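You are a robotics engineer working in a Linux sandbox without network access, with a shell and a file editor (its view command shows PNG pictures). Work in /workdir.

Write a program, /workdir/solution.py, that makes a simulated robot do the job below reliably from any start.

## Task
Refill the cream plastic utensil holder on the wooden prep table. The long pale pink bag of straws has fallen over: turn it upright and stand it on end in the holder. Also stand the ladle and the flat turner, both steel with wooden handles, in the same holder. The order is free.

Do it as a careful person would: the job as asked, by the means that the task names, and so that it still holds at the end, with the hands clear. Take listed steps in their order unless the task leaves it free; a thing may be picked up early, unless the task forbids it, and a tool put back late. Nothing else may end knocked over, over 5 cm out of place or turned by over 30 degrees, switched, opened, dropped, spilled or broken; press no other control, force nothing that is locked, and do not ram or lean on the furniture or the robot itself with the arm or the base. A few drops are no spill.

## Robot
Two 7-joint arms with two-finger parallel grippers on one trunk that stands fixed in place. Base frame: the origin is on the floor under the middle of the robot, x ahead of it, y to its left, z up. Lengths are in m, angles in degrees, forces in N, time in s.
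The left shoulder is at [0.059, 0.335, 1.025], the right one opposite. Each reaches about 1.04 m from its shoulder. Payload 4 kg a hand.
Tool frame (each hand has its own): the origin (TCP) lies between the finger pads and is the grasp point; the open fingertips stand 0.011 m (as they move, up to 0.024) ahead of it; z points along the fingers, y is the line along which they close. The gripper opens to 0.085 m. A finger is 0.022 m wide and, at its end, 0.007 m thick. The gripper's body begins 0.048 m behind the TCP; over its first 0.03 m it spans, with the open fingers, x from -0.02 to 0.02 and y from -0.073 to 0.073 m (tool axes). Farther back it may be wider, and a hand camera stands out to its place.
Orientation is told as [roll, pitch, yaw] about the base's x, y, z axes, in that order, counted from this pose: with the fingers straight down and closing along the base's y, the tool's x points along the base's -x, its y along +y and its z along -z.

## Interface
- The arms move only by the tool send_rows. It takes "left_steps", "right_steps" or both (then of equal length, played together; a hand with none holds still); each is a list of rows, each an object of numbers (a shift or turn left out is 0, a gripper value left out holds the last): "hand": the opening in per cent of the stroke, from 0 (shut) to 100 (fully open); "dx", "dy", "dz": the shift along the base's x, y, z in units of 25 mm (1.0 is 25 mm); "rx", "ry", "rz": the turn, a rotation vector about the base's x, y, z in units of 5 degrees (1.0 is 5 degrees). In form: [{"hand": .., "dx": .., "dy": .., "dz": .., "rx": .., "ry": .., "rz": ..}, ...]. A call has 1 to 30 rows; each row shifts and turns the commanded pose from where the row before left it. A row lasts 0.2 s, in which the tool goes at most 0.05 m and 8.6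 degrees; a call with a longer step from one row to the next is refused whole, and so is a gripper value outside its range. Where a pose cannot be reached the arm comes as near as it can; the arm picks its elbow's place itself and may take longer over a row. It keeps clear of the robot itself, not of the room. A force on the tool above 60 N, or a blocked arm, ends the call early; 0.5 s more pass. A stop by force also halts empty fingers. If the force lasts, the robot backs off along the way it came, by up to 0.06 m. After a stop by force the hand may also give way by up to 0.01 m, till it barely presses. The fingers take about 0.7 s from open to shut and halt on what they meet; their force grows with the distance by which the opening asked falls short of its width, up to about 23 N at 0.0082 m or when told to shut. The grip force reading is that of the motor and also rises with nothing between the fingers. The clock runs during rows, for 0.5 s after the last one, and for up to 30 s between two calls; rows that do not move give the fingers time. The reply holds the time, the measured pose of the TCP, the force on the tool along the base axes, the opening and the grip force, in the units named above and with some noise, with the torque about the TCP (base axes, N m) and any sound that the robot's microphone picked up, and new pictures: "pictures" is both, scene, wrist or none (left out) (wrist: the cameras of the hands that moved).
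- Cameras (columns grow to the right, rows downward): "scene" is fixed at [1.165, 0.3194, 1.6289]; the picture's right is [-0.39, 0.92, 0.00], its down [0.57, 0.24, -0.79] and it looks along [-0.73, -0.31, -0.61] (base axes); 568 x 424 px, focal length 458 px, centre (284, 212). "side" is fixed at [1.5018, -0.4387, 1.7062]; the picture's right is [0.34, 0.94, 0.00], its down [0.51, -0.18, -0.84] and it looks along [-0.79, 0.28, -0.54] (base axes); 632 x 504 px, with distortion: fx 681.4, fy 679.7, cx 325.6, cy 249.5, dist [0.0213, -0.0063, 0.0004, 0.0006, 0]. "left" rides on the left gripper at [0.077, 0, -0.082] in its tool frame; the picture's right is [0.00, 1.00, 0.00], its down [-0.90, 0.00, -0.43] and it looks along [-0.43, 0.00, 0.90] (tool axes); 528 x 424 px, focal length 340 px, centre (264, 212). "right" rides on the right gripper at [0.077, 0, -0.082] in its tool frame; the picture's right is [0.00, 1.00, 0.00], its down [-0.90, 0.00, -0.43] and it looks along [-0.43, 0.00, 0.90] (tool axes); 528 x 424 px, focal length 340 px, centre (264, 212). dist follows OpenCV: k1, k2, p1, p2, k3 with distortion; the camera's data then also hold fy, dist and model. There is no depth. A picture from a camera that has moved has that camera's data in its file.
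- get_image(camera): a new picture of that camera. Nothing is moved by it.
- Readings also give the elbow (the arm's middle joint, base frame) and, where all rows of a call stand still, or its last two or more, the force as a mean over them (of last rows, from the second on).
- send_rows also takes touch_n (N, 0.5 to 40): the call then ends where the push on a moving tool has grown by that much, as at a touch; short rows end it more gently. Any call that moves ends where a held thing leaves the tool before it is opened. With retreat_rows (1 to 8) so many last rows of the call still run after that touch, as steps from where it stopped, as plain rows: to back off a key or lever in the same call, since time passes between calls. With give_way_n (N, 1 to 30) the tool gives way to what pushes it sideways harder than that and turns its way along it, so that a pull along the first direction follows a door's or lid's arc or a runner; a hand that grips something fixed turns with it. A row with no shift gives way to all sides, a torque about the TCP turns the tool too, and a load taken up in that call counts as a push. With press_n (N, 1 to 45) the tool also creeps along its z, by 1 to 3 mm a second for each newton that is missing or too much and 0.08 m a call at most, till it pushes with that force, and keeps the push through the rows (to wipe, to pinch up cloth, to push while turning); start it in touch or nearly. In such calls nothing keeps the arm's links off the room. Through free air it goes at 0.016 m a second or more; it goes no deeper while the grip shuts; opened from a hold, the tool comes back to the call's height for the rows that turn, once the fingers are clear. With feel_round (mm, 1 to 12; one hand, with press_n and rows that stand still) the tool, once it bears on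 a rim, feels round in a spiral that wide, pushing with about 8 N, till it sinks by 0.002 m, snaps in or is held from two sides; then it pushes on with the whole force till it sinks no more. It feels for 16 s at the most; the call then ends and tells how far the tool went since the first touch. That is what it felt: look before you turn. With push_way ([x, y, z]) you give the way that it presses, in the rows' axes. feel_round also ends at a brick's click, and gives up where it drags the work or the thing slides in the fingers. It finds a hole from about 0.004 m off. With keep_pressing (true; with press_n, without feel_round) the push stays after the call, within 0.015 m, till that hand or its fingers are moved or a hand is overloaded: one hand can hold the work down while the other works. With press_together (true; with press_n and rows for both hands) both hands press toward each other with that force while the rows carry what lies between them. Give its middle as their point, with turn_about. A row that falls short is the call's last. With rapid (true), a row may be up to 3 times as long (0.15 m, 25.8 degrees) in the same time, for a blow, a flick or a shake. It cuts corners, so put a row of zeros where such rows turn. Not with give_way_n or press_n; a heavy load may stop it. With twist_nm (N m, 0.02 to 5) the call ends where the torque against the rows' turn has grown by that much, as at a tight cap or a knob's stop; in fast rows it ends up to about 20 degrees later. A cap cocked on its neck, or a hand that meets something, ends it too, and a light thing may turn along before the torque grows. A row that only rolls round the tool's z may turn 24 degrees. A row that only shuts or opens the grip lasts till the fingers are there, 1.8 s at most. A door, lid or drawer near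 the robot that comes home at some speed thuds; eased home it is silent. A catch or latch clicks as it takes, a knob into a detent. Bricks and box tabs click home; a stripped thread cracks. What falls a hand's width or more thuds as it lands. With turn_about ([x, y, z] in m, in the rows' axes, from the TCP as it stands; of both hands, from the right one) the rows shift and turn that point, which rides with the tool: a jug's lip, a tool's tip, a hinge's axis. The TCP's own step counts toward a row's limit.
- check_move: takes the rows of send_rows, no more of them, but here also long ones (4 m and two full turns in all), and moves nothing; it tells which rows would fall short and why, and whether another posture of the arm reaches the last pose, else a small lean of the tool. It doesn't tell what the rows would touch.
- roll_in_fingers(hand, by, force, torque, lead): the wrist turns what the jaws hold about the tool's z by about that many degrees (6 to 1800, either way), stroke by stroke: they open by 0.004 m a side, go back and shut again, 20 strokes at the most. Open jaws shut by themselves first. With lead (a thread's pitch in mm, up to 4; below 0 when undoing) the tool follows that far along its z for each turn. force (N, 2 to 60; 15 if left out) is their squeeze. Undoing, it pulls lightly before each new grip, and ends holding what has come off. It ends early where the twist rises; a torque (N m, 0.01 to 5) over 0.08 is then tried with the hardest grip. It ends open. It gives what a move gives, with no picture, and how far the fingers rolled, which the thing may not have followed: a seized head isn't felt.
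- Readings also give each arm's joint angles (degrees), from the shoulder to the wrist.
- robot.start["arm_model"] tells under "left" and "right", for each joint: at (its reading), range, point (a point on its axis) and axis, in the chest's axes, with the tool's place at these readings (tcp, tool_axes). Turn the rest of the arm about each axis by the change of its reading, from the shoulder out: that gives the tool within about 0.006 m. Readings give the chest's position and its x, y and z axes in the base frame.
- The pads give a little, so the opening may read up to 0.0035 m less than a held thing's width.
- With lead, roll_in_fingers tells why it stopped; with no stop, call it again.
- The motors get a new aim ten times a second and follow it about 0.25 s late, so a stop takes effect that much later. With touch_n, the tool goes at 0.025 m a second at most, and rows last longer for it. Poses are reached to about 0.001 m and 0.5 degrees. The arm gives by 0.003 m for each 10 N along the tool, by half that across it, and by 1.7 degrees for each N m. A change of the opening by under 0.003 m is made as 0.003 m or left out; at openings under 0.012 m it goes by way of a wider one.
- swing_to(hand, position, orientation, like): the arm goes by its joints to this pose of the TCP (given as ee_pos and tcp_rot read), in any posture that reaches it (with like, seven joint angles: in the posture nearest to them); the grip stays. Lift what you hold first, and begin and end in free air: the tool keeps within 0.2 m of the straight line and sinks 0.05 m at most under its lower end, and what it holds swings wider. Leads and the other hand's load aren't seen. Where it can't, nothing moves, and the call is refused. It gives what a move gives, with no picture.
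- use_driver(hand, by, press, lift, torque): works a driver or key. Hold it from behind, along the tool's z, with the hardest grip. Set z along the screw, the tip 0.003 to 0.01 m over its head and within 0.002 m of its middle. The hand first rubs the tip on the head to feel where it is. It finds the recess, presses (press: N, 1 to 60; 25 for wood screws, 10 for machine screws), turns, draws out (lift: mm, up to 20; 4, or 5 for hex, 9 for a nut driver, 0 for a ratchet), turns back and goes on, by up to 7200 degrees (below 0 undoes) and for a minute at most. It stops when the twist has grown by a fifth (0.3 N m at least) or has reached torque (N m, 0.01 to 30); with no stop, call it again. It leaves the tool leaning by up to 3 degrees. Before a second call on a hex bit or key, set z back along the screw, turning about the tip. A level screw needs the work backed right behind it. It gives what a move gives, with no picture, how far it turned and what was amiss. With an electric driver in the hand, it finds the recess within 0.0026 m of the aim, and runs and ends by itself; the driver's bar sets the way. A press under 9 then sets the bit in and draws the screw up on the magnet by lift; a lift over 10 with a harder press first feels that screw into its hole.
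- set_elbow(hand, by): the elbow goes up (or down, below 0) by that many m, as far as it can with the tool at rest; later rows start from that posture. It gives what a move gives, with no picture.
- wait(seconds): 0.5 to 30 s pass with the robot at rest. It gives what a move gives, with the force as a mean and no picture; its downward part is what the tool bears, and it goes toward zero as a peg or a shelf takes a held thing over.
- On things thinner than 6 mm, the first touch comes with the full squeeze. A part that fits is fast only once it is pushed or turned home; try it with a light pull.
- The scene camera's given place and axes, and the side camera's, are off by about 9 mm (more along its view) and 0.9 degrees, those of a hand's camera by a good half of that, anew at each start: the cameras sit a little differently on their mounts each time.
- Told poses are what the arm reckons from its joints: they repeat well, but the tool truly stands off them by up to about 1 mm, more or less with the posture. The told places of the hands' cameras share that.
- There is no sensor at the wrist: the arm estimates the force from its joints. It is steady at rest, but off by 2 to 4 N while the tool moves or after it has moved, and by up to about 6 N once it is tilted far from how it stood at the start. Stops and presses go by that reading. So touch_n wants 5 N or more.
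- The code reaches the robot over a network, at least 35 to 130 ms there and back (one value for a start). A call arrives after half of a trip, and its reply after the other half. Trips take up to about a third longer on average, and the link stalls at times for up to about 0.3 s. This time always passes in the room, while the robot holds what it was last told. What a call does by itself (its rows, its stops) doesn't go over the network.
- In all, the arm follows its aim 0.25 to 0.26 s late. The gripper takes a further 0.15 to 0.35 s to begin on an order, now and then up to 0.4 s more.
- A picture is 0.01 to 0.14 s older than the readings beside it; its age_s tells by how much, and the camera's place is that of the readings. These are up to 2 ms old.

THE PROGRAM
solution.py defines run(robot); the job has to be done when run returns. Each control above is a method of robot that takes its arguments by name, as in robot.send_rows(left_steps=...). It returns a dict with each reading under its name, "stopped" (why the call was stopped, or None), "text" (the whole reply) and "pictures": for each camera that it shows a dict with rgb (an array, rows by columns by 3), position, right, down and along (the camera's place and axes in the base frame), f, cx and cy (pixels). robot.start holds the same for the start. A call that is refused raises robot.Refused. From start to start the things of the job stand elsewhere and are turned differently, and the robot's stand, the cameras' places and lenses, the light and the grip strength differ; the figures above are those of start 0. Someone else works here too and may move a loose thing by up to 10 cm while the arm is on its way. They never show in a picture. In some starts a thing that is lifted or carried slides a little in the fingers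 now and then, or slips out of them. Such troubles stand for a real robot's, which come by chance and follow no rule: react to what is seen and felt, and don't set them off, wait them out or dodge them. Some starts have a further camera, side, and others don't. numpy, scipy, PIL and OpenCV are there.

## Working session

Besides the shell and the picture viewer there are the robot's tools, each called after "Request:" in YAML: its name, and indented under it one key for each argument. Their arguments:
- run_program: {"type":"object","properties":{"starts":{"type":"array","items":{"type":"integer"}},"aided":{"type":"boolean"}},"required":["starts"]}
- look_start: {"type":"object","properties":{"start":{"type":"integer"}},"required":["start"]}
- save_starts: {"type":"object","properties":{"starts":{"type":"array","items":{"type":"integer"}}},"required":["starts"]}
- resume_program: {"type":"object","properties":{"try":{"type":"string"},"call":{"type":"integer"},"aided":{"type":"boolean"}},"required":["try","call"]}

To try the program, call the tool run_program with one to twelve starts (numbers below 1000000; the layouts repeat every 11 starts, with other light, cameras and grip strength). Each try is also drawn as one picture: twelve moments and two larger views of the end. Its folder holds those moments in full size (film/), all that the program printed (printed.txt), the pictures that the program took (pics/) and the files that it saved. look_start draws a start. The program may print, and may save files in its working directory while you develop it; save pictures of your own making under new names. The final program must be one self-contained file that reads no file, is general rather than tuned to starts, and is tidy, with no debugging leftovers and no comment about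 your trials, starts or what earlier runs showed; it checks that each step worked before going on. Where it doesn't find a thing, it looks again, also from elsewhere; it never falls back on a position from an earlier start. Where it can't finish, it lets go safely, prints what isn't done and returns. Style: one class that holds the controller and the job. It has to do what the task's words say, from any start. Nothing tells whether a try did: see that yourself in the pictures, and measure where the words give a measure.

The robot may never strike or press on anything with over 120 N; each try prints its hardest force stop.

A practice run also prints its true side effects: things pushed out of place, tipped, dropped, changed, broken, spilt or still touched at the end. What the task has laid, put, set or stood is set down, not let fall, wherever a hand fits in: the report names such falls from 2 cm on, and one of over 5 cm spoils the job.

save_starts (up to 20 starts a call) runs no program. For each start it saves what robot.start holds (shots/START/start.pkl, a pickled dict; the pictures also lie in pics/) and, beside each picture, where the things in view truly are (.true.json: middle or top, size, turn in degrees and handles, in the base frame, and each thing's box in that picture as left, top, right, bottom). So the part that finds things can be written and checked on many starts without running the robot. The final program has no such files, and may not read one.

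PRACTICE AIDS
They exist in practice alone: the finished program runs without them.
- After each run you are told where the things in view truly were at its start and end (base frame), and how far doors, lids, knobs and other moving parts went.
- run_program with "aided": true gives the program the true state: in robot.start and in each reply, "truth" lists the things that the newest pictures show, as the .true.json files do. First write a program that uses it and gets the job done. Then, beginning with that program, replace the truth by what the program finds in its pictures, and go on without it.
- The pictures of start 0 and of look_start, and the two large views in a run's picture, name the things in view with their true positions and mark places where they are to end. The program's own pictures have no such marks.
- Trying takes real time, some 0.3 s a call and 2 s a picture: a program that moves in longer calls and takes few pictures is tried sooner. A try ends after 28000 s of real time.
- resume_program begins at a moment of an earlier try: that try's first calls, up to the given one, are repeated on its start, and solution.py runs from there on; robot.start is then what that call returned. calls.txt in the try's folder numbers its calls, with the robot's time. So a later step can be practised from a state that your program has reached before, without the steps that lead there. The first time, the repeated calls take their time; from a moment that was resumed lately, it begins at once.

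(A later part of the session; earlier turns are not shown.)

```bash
        """Note which of the named things the views show standing in the holder. Do all of them?"""
        for name in sorted(names, key=lambda name: name not in self.standing):
            pose = self.find_standing(views, name) if views else None
            self.standing.pop(name, None)
            if pose is not None:
                self.standing[name] = pose
        return all(name in self.standing for name in names)

    def look_again(self, name, hand):
        """Update the poses of a thing under the hand and of the holder. Returns how far they moved."""
        view, old = self.look(hand), self.lying[name]
        moved = self.find_holder([view, self.look(OTHER[hand])])
        if name == "bag":
            pose = self.find_bag([view], old)
        else:
            support, pose = self.best_fit([self.without_holder(view)], name, [old], self.flat_twists)
            self.trace("again", name, support, apart(old, pose))  # DEV
            if support < 0.6:
                pose = self.find_utensils([view]).get(name)
        if pose is None:
            raise RuntimeError(f"the {name} is no longer where it was")
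        self.lying[name] = pose
        top = shift((LENGTH[name] - 0.03) * Z)
        return max(moved, apart(old @ top, pose @ top))

    def pick(self, name, way, squeeze):
        """Take a lying thing up. Returns False if it or the holder has been moved meanwhile."""
        hand = way["hand"]
        self.move(hand, way["legs"][0][:8], opening=STROKE)
        for height in (0.12, 0.03):
            if self.look_again(name, hand) > 0.02:
                self.move(hand, [way["legs"][0][7]])
                return False
            tool = self.grasp(name, self.lying[name], *way["shape"])
            self.move(hand, [raised(tool, height)], opening=APPROACH[name])
        if self.feel(hand, tool) > 0.005:
            raise RuntimeError(f"the fingers met something over the {name}")
        self.grip(hand, squeeze)
        self.holding, self.trail = (name, hand), []
        least, most = (0.0008, 0.03) if name == "bag" else (0.014, 0.022) if way["shape"][0] < HANDLE_LENGTH else (0.004, 0.012)
        if not least < self.opening(hand) < most:
            raise RuntimeError(f"the fingers did not close on the {name}")
        self.move(hand, [raised(tool, HOVER)], 0.6)
        self.move(hand, way["legs"][1][:8], 0.7)
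        return True

    def aim(self, name, way):
        """Over the holder, see how the thing hangs and line it up. Returns the poses that put it in."""
        hand = way["hand"]
        for _ in range(4):
            views = [self.look(camera) for camera in (OTHER[hand], hand)]
            self.find_holder(views)
            grip = BAG_GRIP if name == "bag" else self.find_in_hand(views[:1], name, hand, way["grip"])
            if grip is None or self.opening(hand) < 0.0008:
                raise RuntimeError(f"the {name} is not seen in the hand")
            same = self.insertions(name, grip, [(way["slot"], 0)])
            if same and apart(self.pose(hand), same[0][0][0]) < 0.02:
                poses = same[0][0]
                if name == "bag":
                    poses[0] = shift(self.bag_offset(hand, [views[0], self.look("scene")])) @ poses[0]
                return poses
            slots = self.slots(name)
            way = self.choose(self.extend([self.way_so_far(hand)],
                                          lambda _: self.insertions(name, grip, slots)), name)
            if way is None:
                break
            self.move(hand, way["legs"][0][:8], 0.6)
        raise RuntimeError(f"the {name} cannot be lined up with the holder")

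    def bag_offset(self, hand, views):
        """The sideways shift that brings the hanging bag's foot over the middle of the mouth."""
        tool = self.pose(hand)
        points = self.find_bag_in_air(views, tool[:3, 3]) - tool[:3, 3]
        foot = points[points[:, 2] < -0.125]
        self.trace("hang", len(points), len(foot), foot.mean(0) @ np.c_[level(bearing(tool[:3, 2])), tool[:3, 1], Z] if len(foot) else None, np.percentile(points[:, 2], 1) if len(points) else None)  # DEV
        if len(foot) < 100 or np.linalg.norm(foot.mean(0)[:2]) > 0.06:
            raise RuntimeError("the bag does not hang straight from the hand")
        return -(foot.mean(0) @ tool[:3, 1]) * tool[:3, 1]

    def lower_bag(self, hand, entry, goal, away):
        """Let the bag down into the holder and let go of it.

        Below the rim the fingers' linkage would wedge between the long walls, so they part only a
        little until it is out.
        """
        self.move(hand, [entry, raised(entry, -0.08), raised(goal, 0.045)], 0.3)
        views = [self.look(camera) for camera in (OTHER[hand], "scene")]
        outside = self.find_bag_in_air(views, goal[:3, 3] + 0.1 * Z)
        outside = np.abs(place(np.linalg.inv(self.holder), outside))[:, :2] > OUTER + 0.005
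        self.trace("outside", len(outside), outside.any(1).sum())  # DEV
        if outside.any(1).sum() > 60 or self.feel(hand, goal) > 0.012:
            raise RuntimeError("the bag did not go into the holder")
        self.holding = None
        self.grip(hand, 0.0125)
        self.move(hand, [raised(goal, 0.018)], 0.15)
        self.grip(hand, 0.03)
        self.move(hand, [away], 0.2)

    def lower_utensil(self, hand, entry, goal, away):
        """Let a utensil down until its head bears on the holder's floor, and let go of it."""
        self.move(hand, [entry], 0.3)
        if self.feel(hand, raised(goal, -0.015)) > 0.05:
            raise RuntimeError("something is in the way in the holder")
        self.holding = None
        self.grip(hand, 0.045)
        self.move(hand, [raised(away, self.pose(hand)[2, 3] - goal[2, 3] + 0.005)], 0.4)

    def put_in(self, name):
        """One try at standing a thing in the holder, or at making it ready to be taken."""
        slots = self.slots(name)

        def plan():
            return self.plan(name, picks, lambda way: self.insertions(
                name, BAG_GRIP if name == "bag" else way["grip"], slots))

        picks = self.picks(name, self.top_grasps(name), 0.012)
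        way = plan()
        if way is None and picks:
            self.rest()
            way = plan()
        if way is None:
            self.lay_aside(name)
        elif self.pick(name, way, 0):
            hand = way["hand"]
            entry, goal, away, above = self.aim(name, way)
            (self.lower_bag if name == "bag" else self.lower_utensil)(hand, entry, goal, away)
            del self.lying[name]
            self.standing[name] = between(self.holder, goal @ self.grip_used)
            self.move(hand, [above], opening=STROKE)
            views = self.look_into_holder() if name == "bag" else [self.look(camera) for camera in HANDS]
            if not self.check_standing([name], views):
                raise RuntimeError(f"the {name} is not seen in the holder")

    def lay_aside(self, name):
        """Lay a thing down where there is room to take it by its top."""
        way = self.plan(name, self.picks(name, self.middle_grasps(name), 0),
                        lambda way: self.layings(name, way["grip"]))
        if way is None:
            raise RuntimeError(f"there is no way to take the {name}")
        if self.pick(name, way, 0.02 if name == "bag" else 0):
            hand, (_, down, up) = way["hand"], way["poses"]
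            self.move(hand, [raised(down, 0.05)], 0.6)
            self.feel(hand, down)
            self.holding = None
            self.grip(hand, APPROACH[name])
            self.move(hand, [up])
            self.lying[name] = way["laid"]

    def let_go(self):
        """After trouble: lay what is still in the hand back where it came from."""
        if self.holding:
            (name, hand), self.holding = self.holding, None
            if self.trail and self.opening(hand) > 0.0008:
                self.play({hand: [*self.trail[:0:-1], raised(self.trail[0], 0.1)]}, 0.6)
                self.feel(hand, self.trail[0])
            if not self.trail or self.opening(hand) > 0.0008:
                self.grip(hand, APPROACH[name])

    def work(self):
        tries = dict.fromkeys(LENGTH, 0)
        self.take_stock()
        while todo := [name for name in LENGTH if name in self.lying and tries[name] < 8 and name not in SKIP]:
            tries[todo[0]] += 1
            self.trace("==", todo[0], "real", __import__("time").time() - self.began)  # DEV
            try:
                self.put_in(todo[0])
            except (RuntimeError, self.robot.Refused) as trouble:
                print(f"Trouble with the {todo[0]}: {trouble}")
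                self.let_go()
                self.take_stock()
        self.rest()
        undone = [name for name in LENGTH if name not in self.standing]
        print("Not standing in the holder: " + ", ".join(undone) if undone else "All three stand in the holder.")


def run(robot):
    Refill(robot).work()
E
python3 - <<'E'
s=open('/workdir/dev/p4_job.py').read()
s=s.replace("                return poses\n","                return poses, way[\"slot\"]\n").replace("entry, goal, away, above = self.aim(name, way)","(entry, goal, away, above), slot = self.aim(name, way)").replace("between(self.holder, goal @ self.grip_used)","slot")
s=s.replace(" and name not in SKIP]:","]:").replace("            tries[todo[0]] += 1\n","            if todo[0] in SKIP: tries[todo[0]] = 9; continue  # DEV\n            tries[todo[0]] += 1\n")
s=s.replace("def run(robot):\n    Refill(robot).work()\n","""def run(robot):
    return dev_run(robot)  # DEV
    Refill(robot).work()
""")
open('/workdir/dev/p4_job.py','w').write(s)
s=open('/workdir/dev/p3_plan.py').read()
s=''.join(l for l in s.splitlines(True) if 'in_turners_way' not in l)
s=s.replace('''                if self.is_clear(self.pose(hand), way["legs"][0][:8]) if (way["shape"], way["joints"][6] > 0) not in distinct else False:
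                    distinct[way["shape"], way["joints"][6] > 0] = way
''','''                kind = way["shape"], way["joints"][6] > 0
                if kind not in distinct and self.is_clear(self.pose(hand), way["legs"][0][:8]):
                    distinct[kind] = way
''')
s=s.replace('''            if approach and not self.is_clear(start, approach[0][:8]):
                continue
''','')
open('/workdir/dev/p3_plan.py','w').write(s)
s=open('/workdir/dev/p1_move.py').read().replace("self.clutter = None","self.clutter = np.empty((0, 3))")
open('/workdir/dev/p1_move.py','w').write(s)
E
cat > build.py <<'E'
"""python3 build.py final | dev [skip names...]"""
import sys,os
d=os.path.dirname(os.path.abspath(__file__))
def source(mode,skip=()):
    s=''.join(open(f'{d}/{p}.py').read() for p in ('p0_head','p1_move','p2_see','p3_plan','p4_job'))
    if mode=='final': return ''.join(l for l in s.splitlines(True) if '# DEV' not in l and not l.startswith('#DEV'))
    return s+f'''

SKIP={tuple(skip)!r}
def dev_run(robot):
    import sys, pickle, builtins, traceback
    out=open('trace.txt','w'); said=[]
    def pr(*a):
        builtins.print(*a,file=out,flush=True)
        if not str(a[0]).isdigit(): builtins.print(int(job.now['clock']),str(a[0])[:150])
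    globals()['print']=pr
    job=Refill(robot)
    try: job.work()
    except Exception: builtins.print(traceback.format_exc()[-900:])
    finally:
        job.trace('real',__import__('time').time()-job.began)
        pickle.dump(dict(log=job.log,mount=job.mount_error,start=robot.start,table=job.table,clutter=job.clutter,edge=job.table_edge),open('log.pkl','wb'))
'''
if __name__=='__main__': open(d+'/../solution.py','w').write(source(sys.argv[1],sys.argv[2:]))
E
python3 build.py dev; python3 -c "
import sys; sys.path.insert(0,'..'); import solution as S
print({k:len(v) for k,v in S.SURFACE.items()}); print(S.BAG_GRIP.round(3))"; wc -l ../solution.py
```

```text
{'bag': 276, 'ladle': 395, 'turner': 198, 'holder': 924}
[[-0.766  0.     0.643 -0.11 ]
 [ 0.     1.     0.     0.   ]
 [-0.643  0.    -0.766  0.131]
 [ 0.     0.     0.     1.   ]]
1267 ../solution.py
```

```bash
cd /workdir && ls && ls dev runs && wc -l dev/p*.py
```

```text
dev
pics
runs
shots
solution.py
start0
dev:
base.py
build.py
cal.py
col.py
g.py
kin.py
m.png
m_a.png
m_b.png
m_c.png
meas.py
mont.py
montage.py
o0.png
o2.png
o4.png
o5.png
o6.png
o9.png
p0_head.py
p1_move.py
p2_see.py
p3_plan.py
p4_job.py
reach.py
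tmask.py
tsee.py
views.py
views_005_6.pkl

runs:
002_start0
003_start0
004_start0
005_start0
005_start2
005_start4
005_start5
005_start6
005_start9
006_start0
007_start0
008_start0
009_start4
  230 dev/p0_head.py
  224 dev/p1_move.py
  398 dev/p2_see.py
  165 dev/p3_plan.py
  234 dev/p4_job.py
 1251 total
```

```bash
cd /workdir && cat dev/build.py dev/p0_head.py dev/p1_move.py
```

```text
"""python3 build.py final | dev [skip names...]"""
import sys,os
d=os.path.dirname(os.path.abspath(__file__))
def source(mode,skip=()):
    s=''.join(open(f'{d}/{p}.py').read() for p in ('p0_head','p1_move','p2_see','p3_plan','p4_job'))
    if mode=='final': return ''.join(l for l in s.splitlines(True) if '# DEV' not in l and not l.startswith('#DEV'))
    return s+f'''

SKIP={tuple(skip)!r}
def dev_run(robot):
    import sys, pickle, builtins, traceback
    out=open('trace.txt','w'); said=[]
    def pr(*a):
        builtins.print(*a,file=out,flush=True)
        if not str(a[0]).isdigit(): builtins.print(int(job.now['clock']),str(a[0])[:150])
    globals()['print']=pr
    job=Refill(robot)
    try: job.work()
    except Exception: builtins.print(traceback.format_exc()[-900:])
    finally:
        job.trace('real',__import__('time').time()-job.began)
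        pickle.dump(dict(log=job.log,mount=job.mount_error,start=robot.start,table=job.table,clutter=job.clutter,edge=job.table_edge),open('log.pkl','wb'))
'''
if __name__=='__main__': open(d+'/../solution.py','w').write(source(sys.argv[1],sys.argv[2:]))
"""Refill the utensil holder: stand the bag of straws, the ladle and the turner in it.

Poses are 4x4 matrices in the base frame. A thing's own frame has its origin at the end it is to
stand on, z toward its other end, x out of its flat face and y across its width. The holder's
frame lies in the middle of its underside, with x along its length.
"""
import itertools

import cv2
import numpy as np
from scipy import ndimage, optimize, spatial
from scipy.spatial.transform import Rotation

X, Y, Z = np.eye(3)
HANDS = ("left", "right")
OTHER = {"left": "right", "right": "left"}
FINGERS_DOWN = np.diag([-1.0, 1.0, -1.0])
STROKE = 0.085
TOUCH = 6
CELL = 0.0025


def box(x, y, z):
    """Corners of the box that spans the three ranges."""
    return np.array(list(itertools.product(x, y, z)), float)


def ring(radius, x, z):
    """A circle in the plane of a thing's flat face, at the given x and round the given z."""
    angle = np.linspace(0, 2 * np.pi, 20, endpoint=False)
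    return np.c_[np.full(20, x), radius * np.cos(angle), z + radius * np.sin(angle)]


def rounded(half_x, half_y, radius, z):
    """A level rectangle with rounded corners."""
    angle = np.radians([90 * k + a for k in range(4) for a in (0.1, 30, 60, 89.9)])
    way = np.c_[np.cos(angle), np.sin(angle)]
    return np.c_[np.sign(way) * [half_x - radius, half_y - radius] + radius * way, np.full(16, z)]


USUAL_TABLE_HEIGHT = 0.78
RIM, FLOOR = 0.21, 0.004
OUTER, INNER = np.array([0.075, 0.05]), np.array([0.071, 0.046])
LENGTH = {"bag": 0.19, "ladle": 0.284, "turner": 0.30}
HANDLE_LENGTH = 0.1

# Each thing as a list of convex parts. A utensil's parts are its handle, shaft and head.
PARTS = {
    "holder": [np.r_[rounded(*OUTER, 0.008, 0), rounded(*OUTER, 0.008, RIM)],
               rounded(*INNER, 0.004, RIM)],
    "bag": [np.r_[box((-0.016, 0.016), (-0.028, 0.028), (0, 0.11)),
                  box((-0.011, 0.011), (-0.023, 0.023), (0.19,))]],
    "ladle": [box((-0.004, 0.004), (-0.009, 0.009), (0.184, 0.284)),
              box((-0.001, 0.001), (-0.004, 0.004), (0.064, 0.184)),
              np.r_[ring(0.034, 0.022, 0.034), ring(0.028, 0.007, 0.034),
                    ring(0.012, -0.004, 0.034)]],
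    "turner": [box((-0.004, 0.004), (-0.009, 0.009), (0.2, 0.3)),
               box((-0.001, 0.001), (-0.004, 0.004), (0.074, 0.2)),
               box((-0.003, -0.001), (-0.033, 0.033), (0, 0.074))],
}


def unit(vector):
    return vector / np.linalg.norm(vector, axis=-1, keepdims=True)


def shift(vector):
    pose = np.eye(4)
    pose[:3, 3] = vector
    return pose


def turn(axis, degrees, about=(0, 0, 0)):
    """The motion that turns about an axis through a point."""
    pose = np.eye(4)
    pose[:3, :3] = Rotation.from_rotvec(np.radians(degrees) * unit(axis)).as_matrix()
    pose[:3, 3] = about - pose[:3, :3] @ about
    return pose


def frame(origin, z, x):
    """The pose with the given origin and z, and its x as near to the given one as can be."""
    z = unit(z)
    x = unit(x - z * (x @ z))
    pose = shift(origin)
    pose[:3, :3] = np.c_[x, np.cross(z, x), z]
    return pose


def level(degrees):
    return np.array([np.cos(np.radians(degrees)), np.sin(np.radians(degrees)), 0])


def bearing(vector):
    return np.degrees(np.arctan2(vector[1], vector[0]))


def place(pose, points):
    return points @ pose[:3, :3].T + pose[:3, 3]


def raised(pose, height):
    return shift(height * Z) @ pose


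def between(start, end):
    """The pose of one frame as seen from another."""
    return np.linalg.inv(start) @ end


def difference(start, end):
    """The shift and the rotation vector that lead from one pose to another."""
    spin = Rotation.from_matrix(end[:3, :3] @ start[:3, :3].T).as_rotvec()
    return end[:3, 3] - start[:3, 3], spin


def apart(start, end):
    """How far two poses differ, a radian counting as 0.15 m."""
    move, spin = difference(start, end)
    return np.linalg.norm(move) + 0.15 * np.linalg.norm(spin)


def blend(start, end, share):
    move, spin = difference(start, end)
    pose = shift(start[:3, 3] + share * move)
    pose[:3, :3] = Rotation.from_rotvec(share * spin).as_matrix() @ start[:3, :3]
    return pose


def project(view, points):
    """Pixel positions of base-frame points; those behind the camera land far outside."""
    local = (points - view["pose"][:3, 3]) @ view["pose"][:3, :3]
    pixels = view["centre"] + view["f"] * local[..., :2] / np.maximum(local[..., 2:], 1e-3)
    return np.clip(pixels, -5000, 5000).astype(np.float32)


def sample(image, pixels):
    """The image's values at a 2-d array of pixel positions, zero outside it."""
    return cv2.remap(image, pixels.astype(np.float32), None, cv2.INTER_LINEAR)


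def silhouette(view, points):
    """The mask of the points' convex hull in a view."""
    mask = np.zeros(view["rgb"].shape[:2], np.uint8)
    cv2.fillConvexPoly(mask, cv2.convexHull(np.int32(project(view, points) * 8)), 1, shift=3)
    return mask


def fingertip(opening):
    """How far the fingertips stand ahead of the TCP; they swing forward as they shut."""
    return min(0.024, np.sqrt(0.0572 ** 2 - (opening / 2 - 0.005) ** 2) - 0.032)


def gripper_boxes(opening):
    """Boxes round a hand, as (low corner, high corner) in the tool frame."""
    half, tip = opening / 2, fingertip(opening)
    spans = [(-0.011, 0.011, half + 0.013, tip - 0.036, tip),
             (-0.018, 0.018, half + 0.021, tip - 0.044, tip - 0.036),
             (-0.020, 0.020, 0.8 * half + 0.037, -0.045, tip - 0.044),
             (-0.020, 0.020, 0.4 * half + 0.058, -0.098, -0.045),
             (-0.036, 0.036, 0.038, -0.310, -0.078),
             (-0.055, -0.03, 0.022, -0.128, -0.080),
             (0.0300, 0.099, 0.022, -0.132, -0.076),
             (0.0300, 0.086, 0.046, -0.172, -0.138)]
    return np.array([[(x0, -y, z0), (x1, y, z1)] for x0, x1, y, z0, z1 in spans])




def clearance(tool, opening, points):
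    """The distance from a hand to the nearest of the points, up to 0.1 m."""
    local = place(np.linalg.inv(tool), points)
    local = local[(np.abs(local - [0, 0, -0.14]) < [0.2, 0.18, 0.27]).all(1), None]
    low, high = gripper_boxes(opening).transpose(1, 0, 2)
    outside = np.maximum(low - local, local - high)
    gaps = np.linalg.norm(np.maximum(outside, 0), axis=2) + np.minimum(outside.max(2), 0)
    return gaps.min(initial=0.1)


def surface(parts):
    """Points along the edges of convex parts."""
    points = [np.linspace(a, b, 2 + int(np.linalg.norm(a - b) / 0.008))
              for part in parts for face in part[spatial.ConvexHull(part).simplices]
              for a, b in itertools.combinations(face, 2)]
    points = np.concatenate(points)
    return points[np.unique(np.rint(points / 0.006), axis=0, return_index=True)[1]]


def routes(start, end, inward):
    """Several ways between two tool poses, each with a cost. They do their travelling up high.

    They differ in the sense and timing of the turn about the vertical, and in how far they bend
    toward the given point.
    """
    share = np.linspace(0, 1, 9)[1:, None]
    early, late = np.sin(share * np.pi / 2), share ** 2
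    shares = np.c_[late, late, early] if end[2, 3] > start[2, 3] else np.c_[early, early, late]
    line = start[:3, 3] + (end[:3, 3] - start[:3, 3]) * shares
    bend = np.sin(share * np.pi) * unit((inward - line[3]) * [1, 1, 0])
    short = (bearing(end[:3, 1]) - bearing(start[:3, 1]) + 180) % 360 - 180
    tilt = Rotation.from_rotvec(share * difference(turn(Z, short) @ start, end)[1])
    ways = []
    for yaw in (short, short - np.copysign(360, short))[:2 if abs(short) > 60 else 1]:
        for timing, depth in itertools.product((share, early, late), (0, 0.1)):
            way = np.tile(np.eye(4), (len(share), 1, 1))
            spin = Rotation.from_rotvec(np.radians(yaw) * timing * Z) * tilt
            way[:, :3, :3] = spin.as_matrix() @ start[:3, :3]
            way[:, :3, 3] = line + depth * bend
            ways.append((way, depth + abs(yaw) / 900))
    return ways


SURFACE = {name: surface(PARTS[name]) for name in LENGTH}
SURFACE["holder"] = np.concatenate([
    np.linspace(a, b, 2 + int(np.linalg.norm(a - b) / 0.008)) for z in np.linspace(0, RIM, 11)
    for a, b in zip(rounded(*OUTER, 0.008, z), np.roll(rounded(*OUTER, 0.008, z), 1, 0))])
CAMERA_MOUNT = frame((0.077, 0, -0.082), np.array([-0.43, 0, 0.903]), Y)

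# How far the fingers open to take a thing, and how high the hand hovers over it and lifts it.
APPROACH = {"bag": STROKE, "ladle": 0.045, "turner": 0.045}
HOVER = 0.25
ENTRY = RIM + 0.04

# Pinched by its top, the soft bag hangs like this in the tool frame once the hand is tilted.
BAG_GRIP = turn(Y, -40) @ frame(0.171 * Z, -Z, -X)

# The left hand's tour over the table as (position, yaw, pitch); the right hand mirrors it.
TOUR = [((0.45, 0.38, 1.18), 30, 0), ((0.52, 0.20, 1.15), 90, 0), ((0.56, 0.30, 1.17), 170, 15),
        ((0.50, 0.22, 1.17), 250, 0), ((0.47, 0.19, 1.17), 195, -8)]
REST = [-12, 14, -8, 66, 2, 100, 150]


class Refill:
    """Finds the things, plans and makes the arms' moves, and sees the job through."""

    def __init__(self, robot):
        self.robot = robot
        self.now = dict(robot.start)
        self.arms = {hand: {key: np.array(value) for key, value in model.items()}
                     for hand, model in robot.start["arm_model"].items()}
        self.mount_error = {camera: np.eye(4) for camera in (*HANDS, "scene")}
        self.table = USUAL_TABLE_HEIGHT
        self.cells = np.mgrid[0.25:0.9:CELL, -0.8:0.8:CELL, :1].reshape(3, -1, 640).transpose(1, 2, 0)
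        self.table_edge = None
        self.clutter = np.empty((0, 3))
        self.holder = None
        self.lying = {}
        self.standing = {}
        self.holding = None
        self.trail = []
        self.log = []  # DEV
        self.began = __import__("time").time()  # DEV

    def trace(self, *words):  # DEV
        print("%.0f" % self.now["clock"], *[np.round(w, 3) if isinstance(w, (float, np.floating, np.ndarray)) else w for w in words])  # DEV
#DEV
    # ---------------------------------------------------------------- moving

    def pose(self, hand):
        pose = shift(self.now[hand + "_ee_pos"])
        angles = Rotation.from_euler("xyz", self.now[hand + "_tcp_rot"], degrees=True)
        pose[:3, :3] = angles.as_matrix() @ FINGERS_DOWN
        return pose

    def joints(self, hand):
        return np.array(self.now[hand + "_joint angles"], float)

    def opening(self, hand):
        return self.now[hand + "_opening"]

    def rows(self, hand, poses):
        """The rows that lead a hand from where it is through the poses."""
        rows = []
        for start, end in zip([self.pose(hand), *poses], poses):
            move, spin = difference(start, end)
            values = np.r_[move / 0.025, np.degrees(spin) / 5].tolist()
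            rows.append(dict(zip(("dx", "dy", "dz", "rx", "ry", "rz"), values)))
        return rows

    def in_reach(self, hand, poses):
        reply = self.robot.check_move(**{hand + "_steps": self.rows(hand, list(poses))})
        if "fall short" in reply["text"]: self.trace("short", reply["text"])  # DEV
        return "fall short" not in reply["text"]

    def play(self, paths, pace, opening=None, **options):
        """Lead each hand through its poses in even steps. Returns why it was stopped, or None."""
        steps = {}
        for hand, poses in paths.items():
            poses = [self.pose(hand), *poses]
            run = np.cumsum([0] + [max(np.linalg.norm(move) / 0.05, np.linalg.norm(spin) / 0.15, 1e-6)
                                   for move, spin in map(difference, poses, poses[1:])])
            marks = np.linspace(0, run[-1], int(run[-1] / pace) + 2)[1:]
            legs = np.clip(np.searchsorted(run, marks), 1, len(run) - 1)
            steps[hand] = [blend(poses[i - 1], poses[i], (mark - run[i - 1]) / (run[i] - run[i - 1]))
                           for i, mark in zip(legs, marks)]
        count = max(map(len, steps.values())) + 1
        for first in range(0, count, 30):
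            rows = {hand + "_steps": self.rows(hand, (poses + poses[-1:] * count)[:count][first:][:30])
                    for hand, poses in steps.items()}
            if opening is not None:
                for hand_rows in rows.values():
                    hand_rows[0]["hand"] = 100 * opening / STROKE
            self.now.update(self.robot.send_rows(**rows, **options))
            if self.now["stopped"]:
                self.trace("stopped", self.now["stopped"][:110])  # DEV
                return self.now["stopped"]
        return None

    def move(self, hand, poses, pace=0.85, opening=None):
        """Move through free air; anything but a clean arrival is an error."""
        if not self.in_reach(hand, poses):
            raise RuntimeError("the arm cannot go the planned way")
        if self.holding:
            self.trail += [self.pose(hand), *poses[:-1]]
        stopped = self.play({hand: poses}, pace, opening)
        self.trace("  moved", hand, self.pose(hand)[:3, 3], self.joints(hand).round(), self.opening(hand))  # DEV
        if stopped or np.linalg.norm(difference(self.pose(hand), poses[-1])[0]) > 0.01:
            raise RuntimeError(stopped or "the hand fell short")

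    def feel(self, hand, pose):
        """Move slowly to a pose. Returns how far from it a touch has stopped the hand."""
        for force in (TOUCH, TOUCH + 2, TOUCH + 2):
            before = self.pose(hand)
            stopped = self.play({hand: [pose]}, 0.1, touch_n=force)
            if not stopped or np.linalg.norm(difference(before, self.pose(hand))[0]) < 0.004:
                break
            if np.linalg.norm(difference(self.pose(hand), pose)[0]) < 0.02:
                break
        self.trace("  felt", hand, self.pose(hand)[:3, 3], difference(self.pose(hand), pose)[0], self.now[hand + "_force"])  # DEV
        return np.linalg.norm(difference(self.pose(hand), pose)[0])

    def grip(self, hand, opening):
        self.now.update(self.robot.send_rows(**{hand + "_steps": [{"hand": 100 * opening / STROKE}]}))
        self.trace("  grip", hand, opening, self.opening(hand), self.now[hand + "_grasp_force"])  # DEV

    @staticmethod
    def tour_pose(hand, position, yaw, pitch):
        pose = turn(Z, yaw, position) @ frame(position, -Z, -X) @ turn(Y, pitch)
        mirror = np.diag([1, 1 if hand == "left" else -1, 1, 1])
        return mirror @ pose @ mirror

    def rise(self, hand):
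        """Lift a hand above everything on the table."""
        pose = self.pose(hand)
        if pose[2, 3] < self.table + 0.34:
            self.play({hand: [raised(pose, self.table + 0.36 - pose[2, 3])]}, 0.85)

    def travel(self, hand, goals, keep_off=()):
        """Take an empty hand to the best of some (pose, cost) where it is clear of given points."""
        ways = self.extend([self.way_so_far(hand)],
                           lambda _: [([goal], cost, {}) for goal, cost in goals])
        other = spatial.cKDTree(self.arm_points(OTHER[hand]))
        avoided = spatial.cKDTree(np.array([*other.data, *keep_off]))
        ways = (way for way in ways if other.query(way["swept"][6:])[0].min() > 0.15
                and avoided.query(way["swept"][-6:])[0].min() > 0.18)
        for way in itertools.islice(ways, 12):
            if apart(self.pose(hand), way["end"]) < 0.02:
                return True
            if self.is_clear(self.pose(hand), way["legs"][0]) and self.in_reach(hand, way["legs"][0]):
                return not self.play({hand: way["legs"][0]}, 0.85, STROKE)
        return False

    def rest(self):
        """Bring the empty hands to their own sides, with the arms in their most relaxed posture."""
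        for hand in HANDS:
            self.rise(hand)
        for hand in sorted(HANDS, key=lambda hand: -abs(self.pose(hand)[1, 3])):
            goal = self.tour_pose(hand, *TOUR[0])
            if not self.travel(hand, [(goal, 0)]) or np.abs(self.joints(hand) - REST).max() > 35:
                angles = Rotation.from_matrix(goal[:3, :3] @ FINGERS_DOWN).as_euler("xyz", True)
                self.now.update(self.robot.swing_to(hand=hand, position=goal[:3, 3].tolist(),
                                                    orientation=angles.tolist(), like=REST))
            if self.opening(hand) < STROKE - 0.003:
                self.grip(hand, STROKE)

    # ---------------------------------------------------------------- the arms' reach

    def chain(self, hand, joints):
        """For rows of joint angles: a point on each axis, the axes, and the tool's pose."""
        arm = self.arms[hand]
        spin = np.tile(np.eye(3), (len(joints), 1, 1))
        offset = np.array(self.robot.start["chest position"])
        points, axes = [], []
        for angle, point, axis in zip(np.radians(joints - arm["at"]).T, arm["point"], unit(arm["axis"])):
            points.append(spin @ point + offset)
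            axes.append(spin @ axis)
            spin = spin @ Rotation.from_rotvec(np.outer(angle, axis)).as_matrix()
            offset = points[-1] - spin @ point
        return (np.stack(points, 1), np.stack(axes, 1), spin @ arm["tcp"] + offset,
                spin @ arm["tool_axes"].T)

    @staticmethod
    def skeleton(points, tcp):
        """Points along the forearm and the hand."""
        elbow, wrist = points[:, 3], points[:, 5]
        return np.stack([elbow, (elbow + wrist) / 2, wrist, (2 * wrist + tcp) / 3,
                         (wrist + 2 * tcp) / 3, tcp], 1)

    def follow(self, hand, joints, paths):
        """Foresee how an arm tracks each of many paths, moving its joints as little as it can.

        Returns the last joint angles, the least room to a joint's end on the way (negative where
        the arm fails or comes near the trunk or the table) and the points that the arm sweeps.
        """
        low, high = self.arms[hand]["range"].T
        room, swept = np.full(len(paths), np.inf), []
        for target in paths.transpose(1, 0, 2, 3):
            for steps_left in (3, 2, 1, 1, 0):
                points, axes, tcp, spin = self.chain(hand, joints)
                twist = Rotation.from_matrix(target[:, :3, :3] @ spin.transpose(0, 2, 1)).as_rotvec()
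                error = np.c_[target[:, :3, 3] - tcp, 0.3 * twist]
                if steps_left:
                    slopes = np.concatenate([np.cross(axes, tcp[:, None] - points), 0.3 * axes], 2)
                    gram = slopes.transpose(0, 2, 1) @ slopes + 1e-4 * np.eye(6)
                    change = slopes @ np.linalg.solve(gram, error[..., None] / steps_left)
                    joints = np.clip(joints + np.degrees(change[..., 0]), low, high)
            spare = np.minimum(joints - low, high - joints)
            spare[:, 3] = np.minimum(spare[:, 3], (joints[:, 3] - low[3]) / 2)
            arm = self.skeleton(points, tcp)
            sound = ((np.linalg.norm(error, axis=1) < 0.003)
                     & (arm[:, :3, 2].min(1) > self.table + 0.25)
                     & (np.linalg.norm(arm[..., :2], axis=2).min(1) > 0.13))
            room = np.minimum(room, np.where(sound, spare.min(1), -1))
            swept.append(arm)
        return joints, room, np.concatenate(swept, 1)

    def arm_points(self, hand):
        points, _, tcp, _ = self.chain(hand, self.joints(hand)[None])
        return self.skeleton(points, tcp)[0]

    def way_so_far(self, hand):
        """The empty way, which begins and ends where the hand is."""
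        return {"hand": hand, "end": self.pose(hand), "joints": self.joints(hand), "legs": [],
                "swept": self.arm_points(hand), "cost": 0}

    def extend(self, ways, options):
        """Lengthen ways of one hand by a leg, in every manner that the arm can follow.

        options(way) lists (poses, cost, notes): the hand travels to the first of the poses and
        then passes straight through the others. Returns the new ways, the cheapest first.
        """
        trials = [(way, np.array([*route, *poses[1:]]), cost + detour, dict(notes, poses=poses))
                  for way in ways for poses, cost, notes in options(way)
                  for route, detour in routes(way["end"], poses[0], self.arms[way["hand"]]["point"][1])]
        if not trials:
            return []
        outcomes = self.follow(ways[0]["hand"], np.array([trial[0]["joints"] for trial in trials]),
                               np.array([trial[1] for trial in trials]))
        longer = [dict(way, **notes, end=leg[-1], joints=joints, legs=way["legs"] + [leg],
                       swept=np.r_[way["swept"], swept],
                       cost=way["cost"] + cost + (1 - min(room, 20) / 20) ** 2)
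                  for (way, leg, cost, notes), joints, room, swept in zip(trials, *outcomes)
                  if room > 2]
        return sorted(longer, key=lambda way: way["cost"])
```

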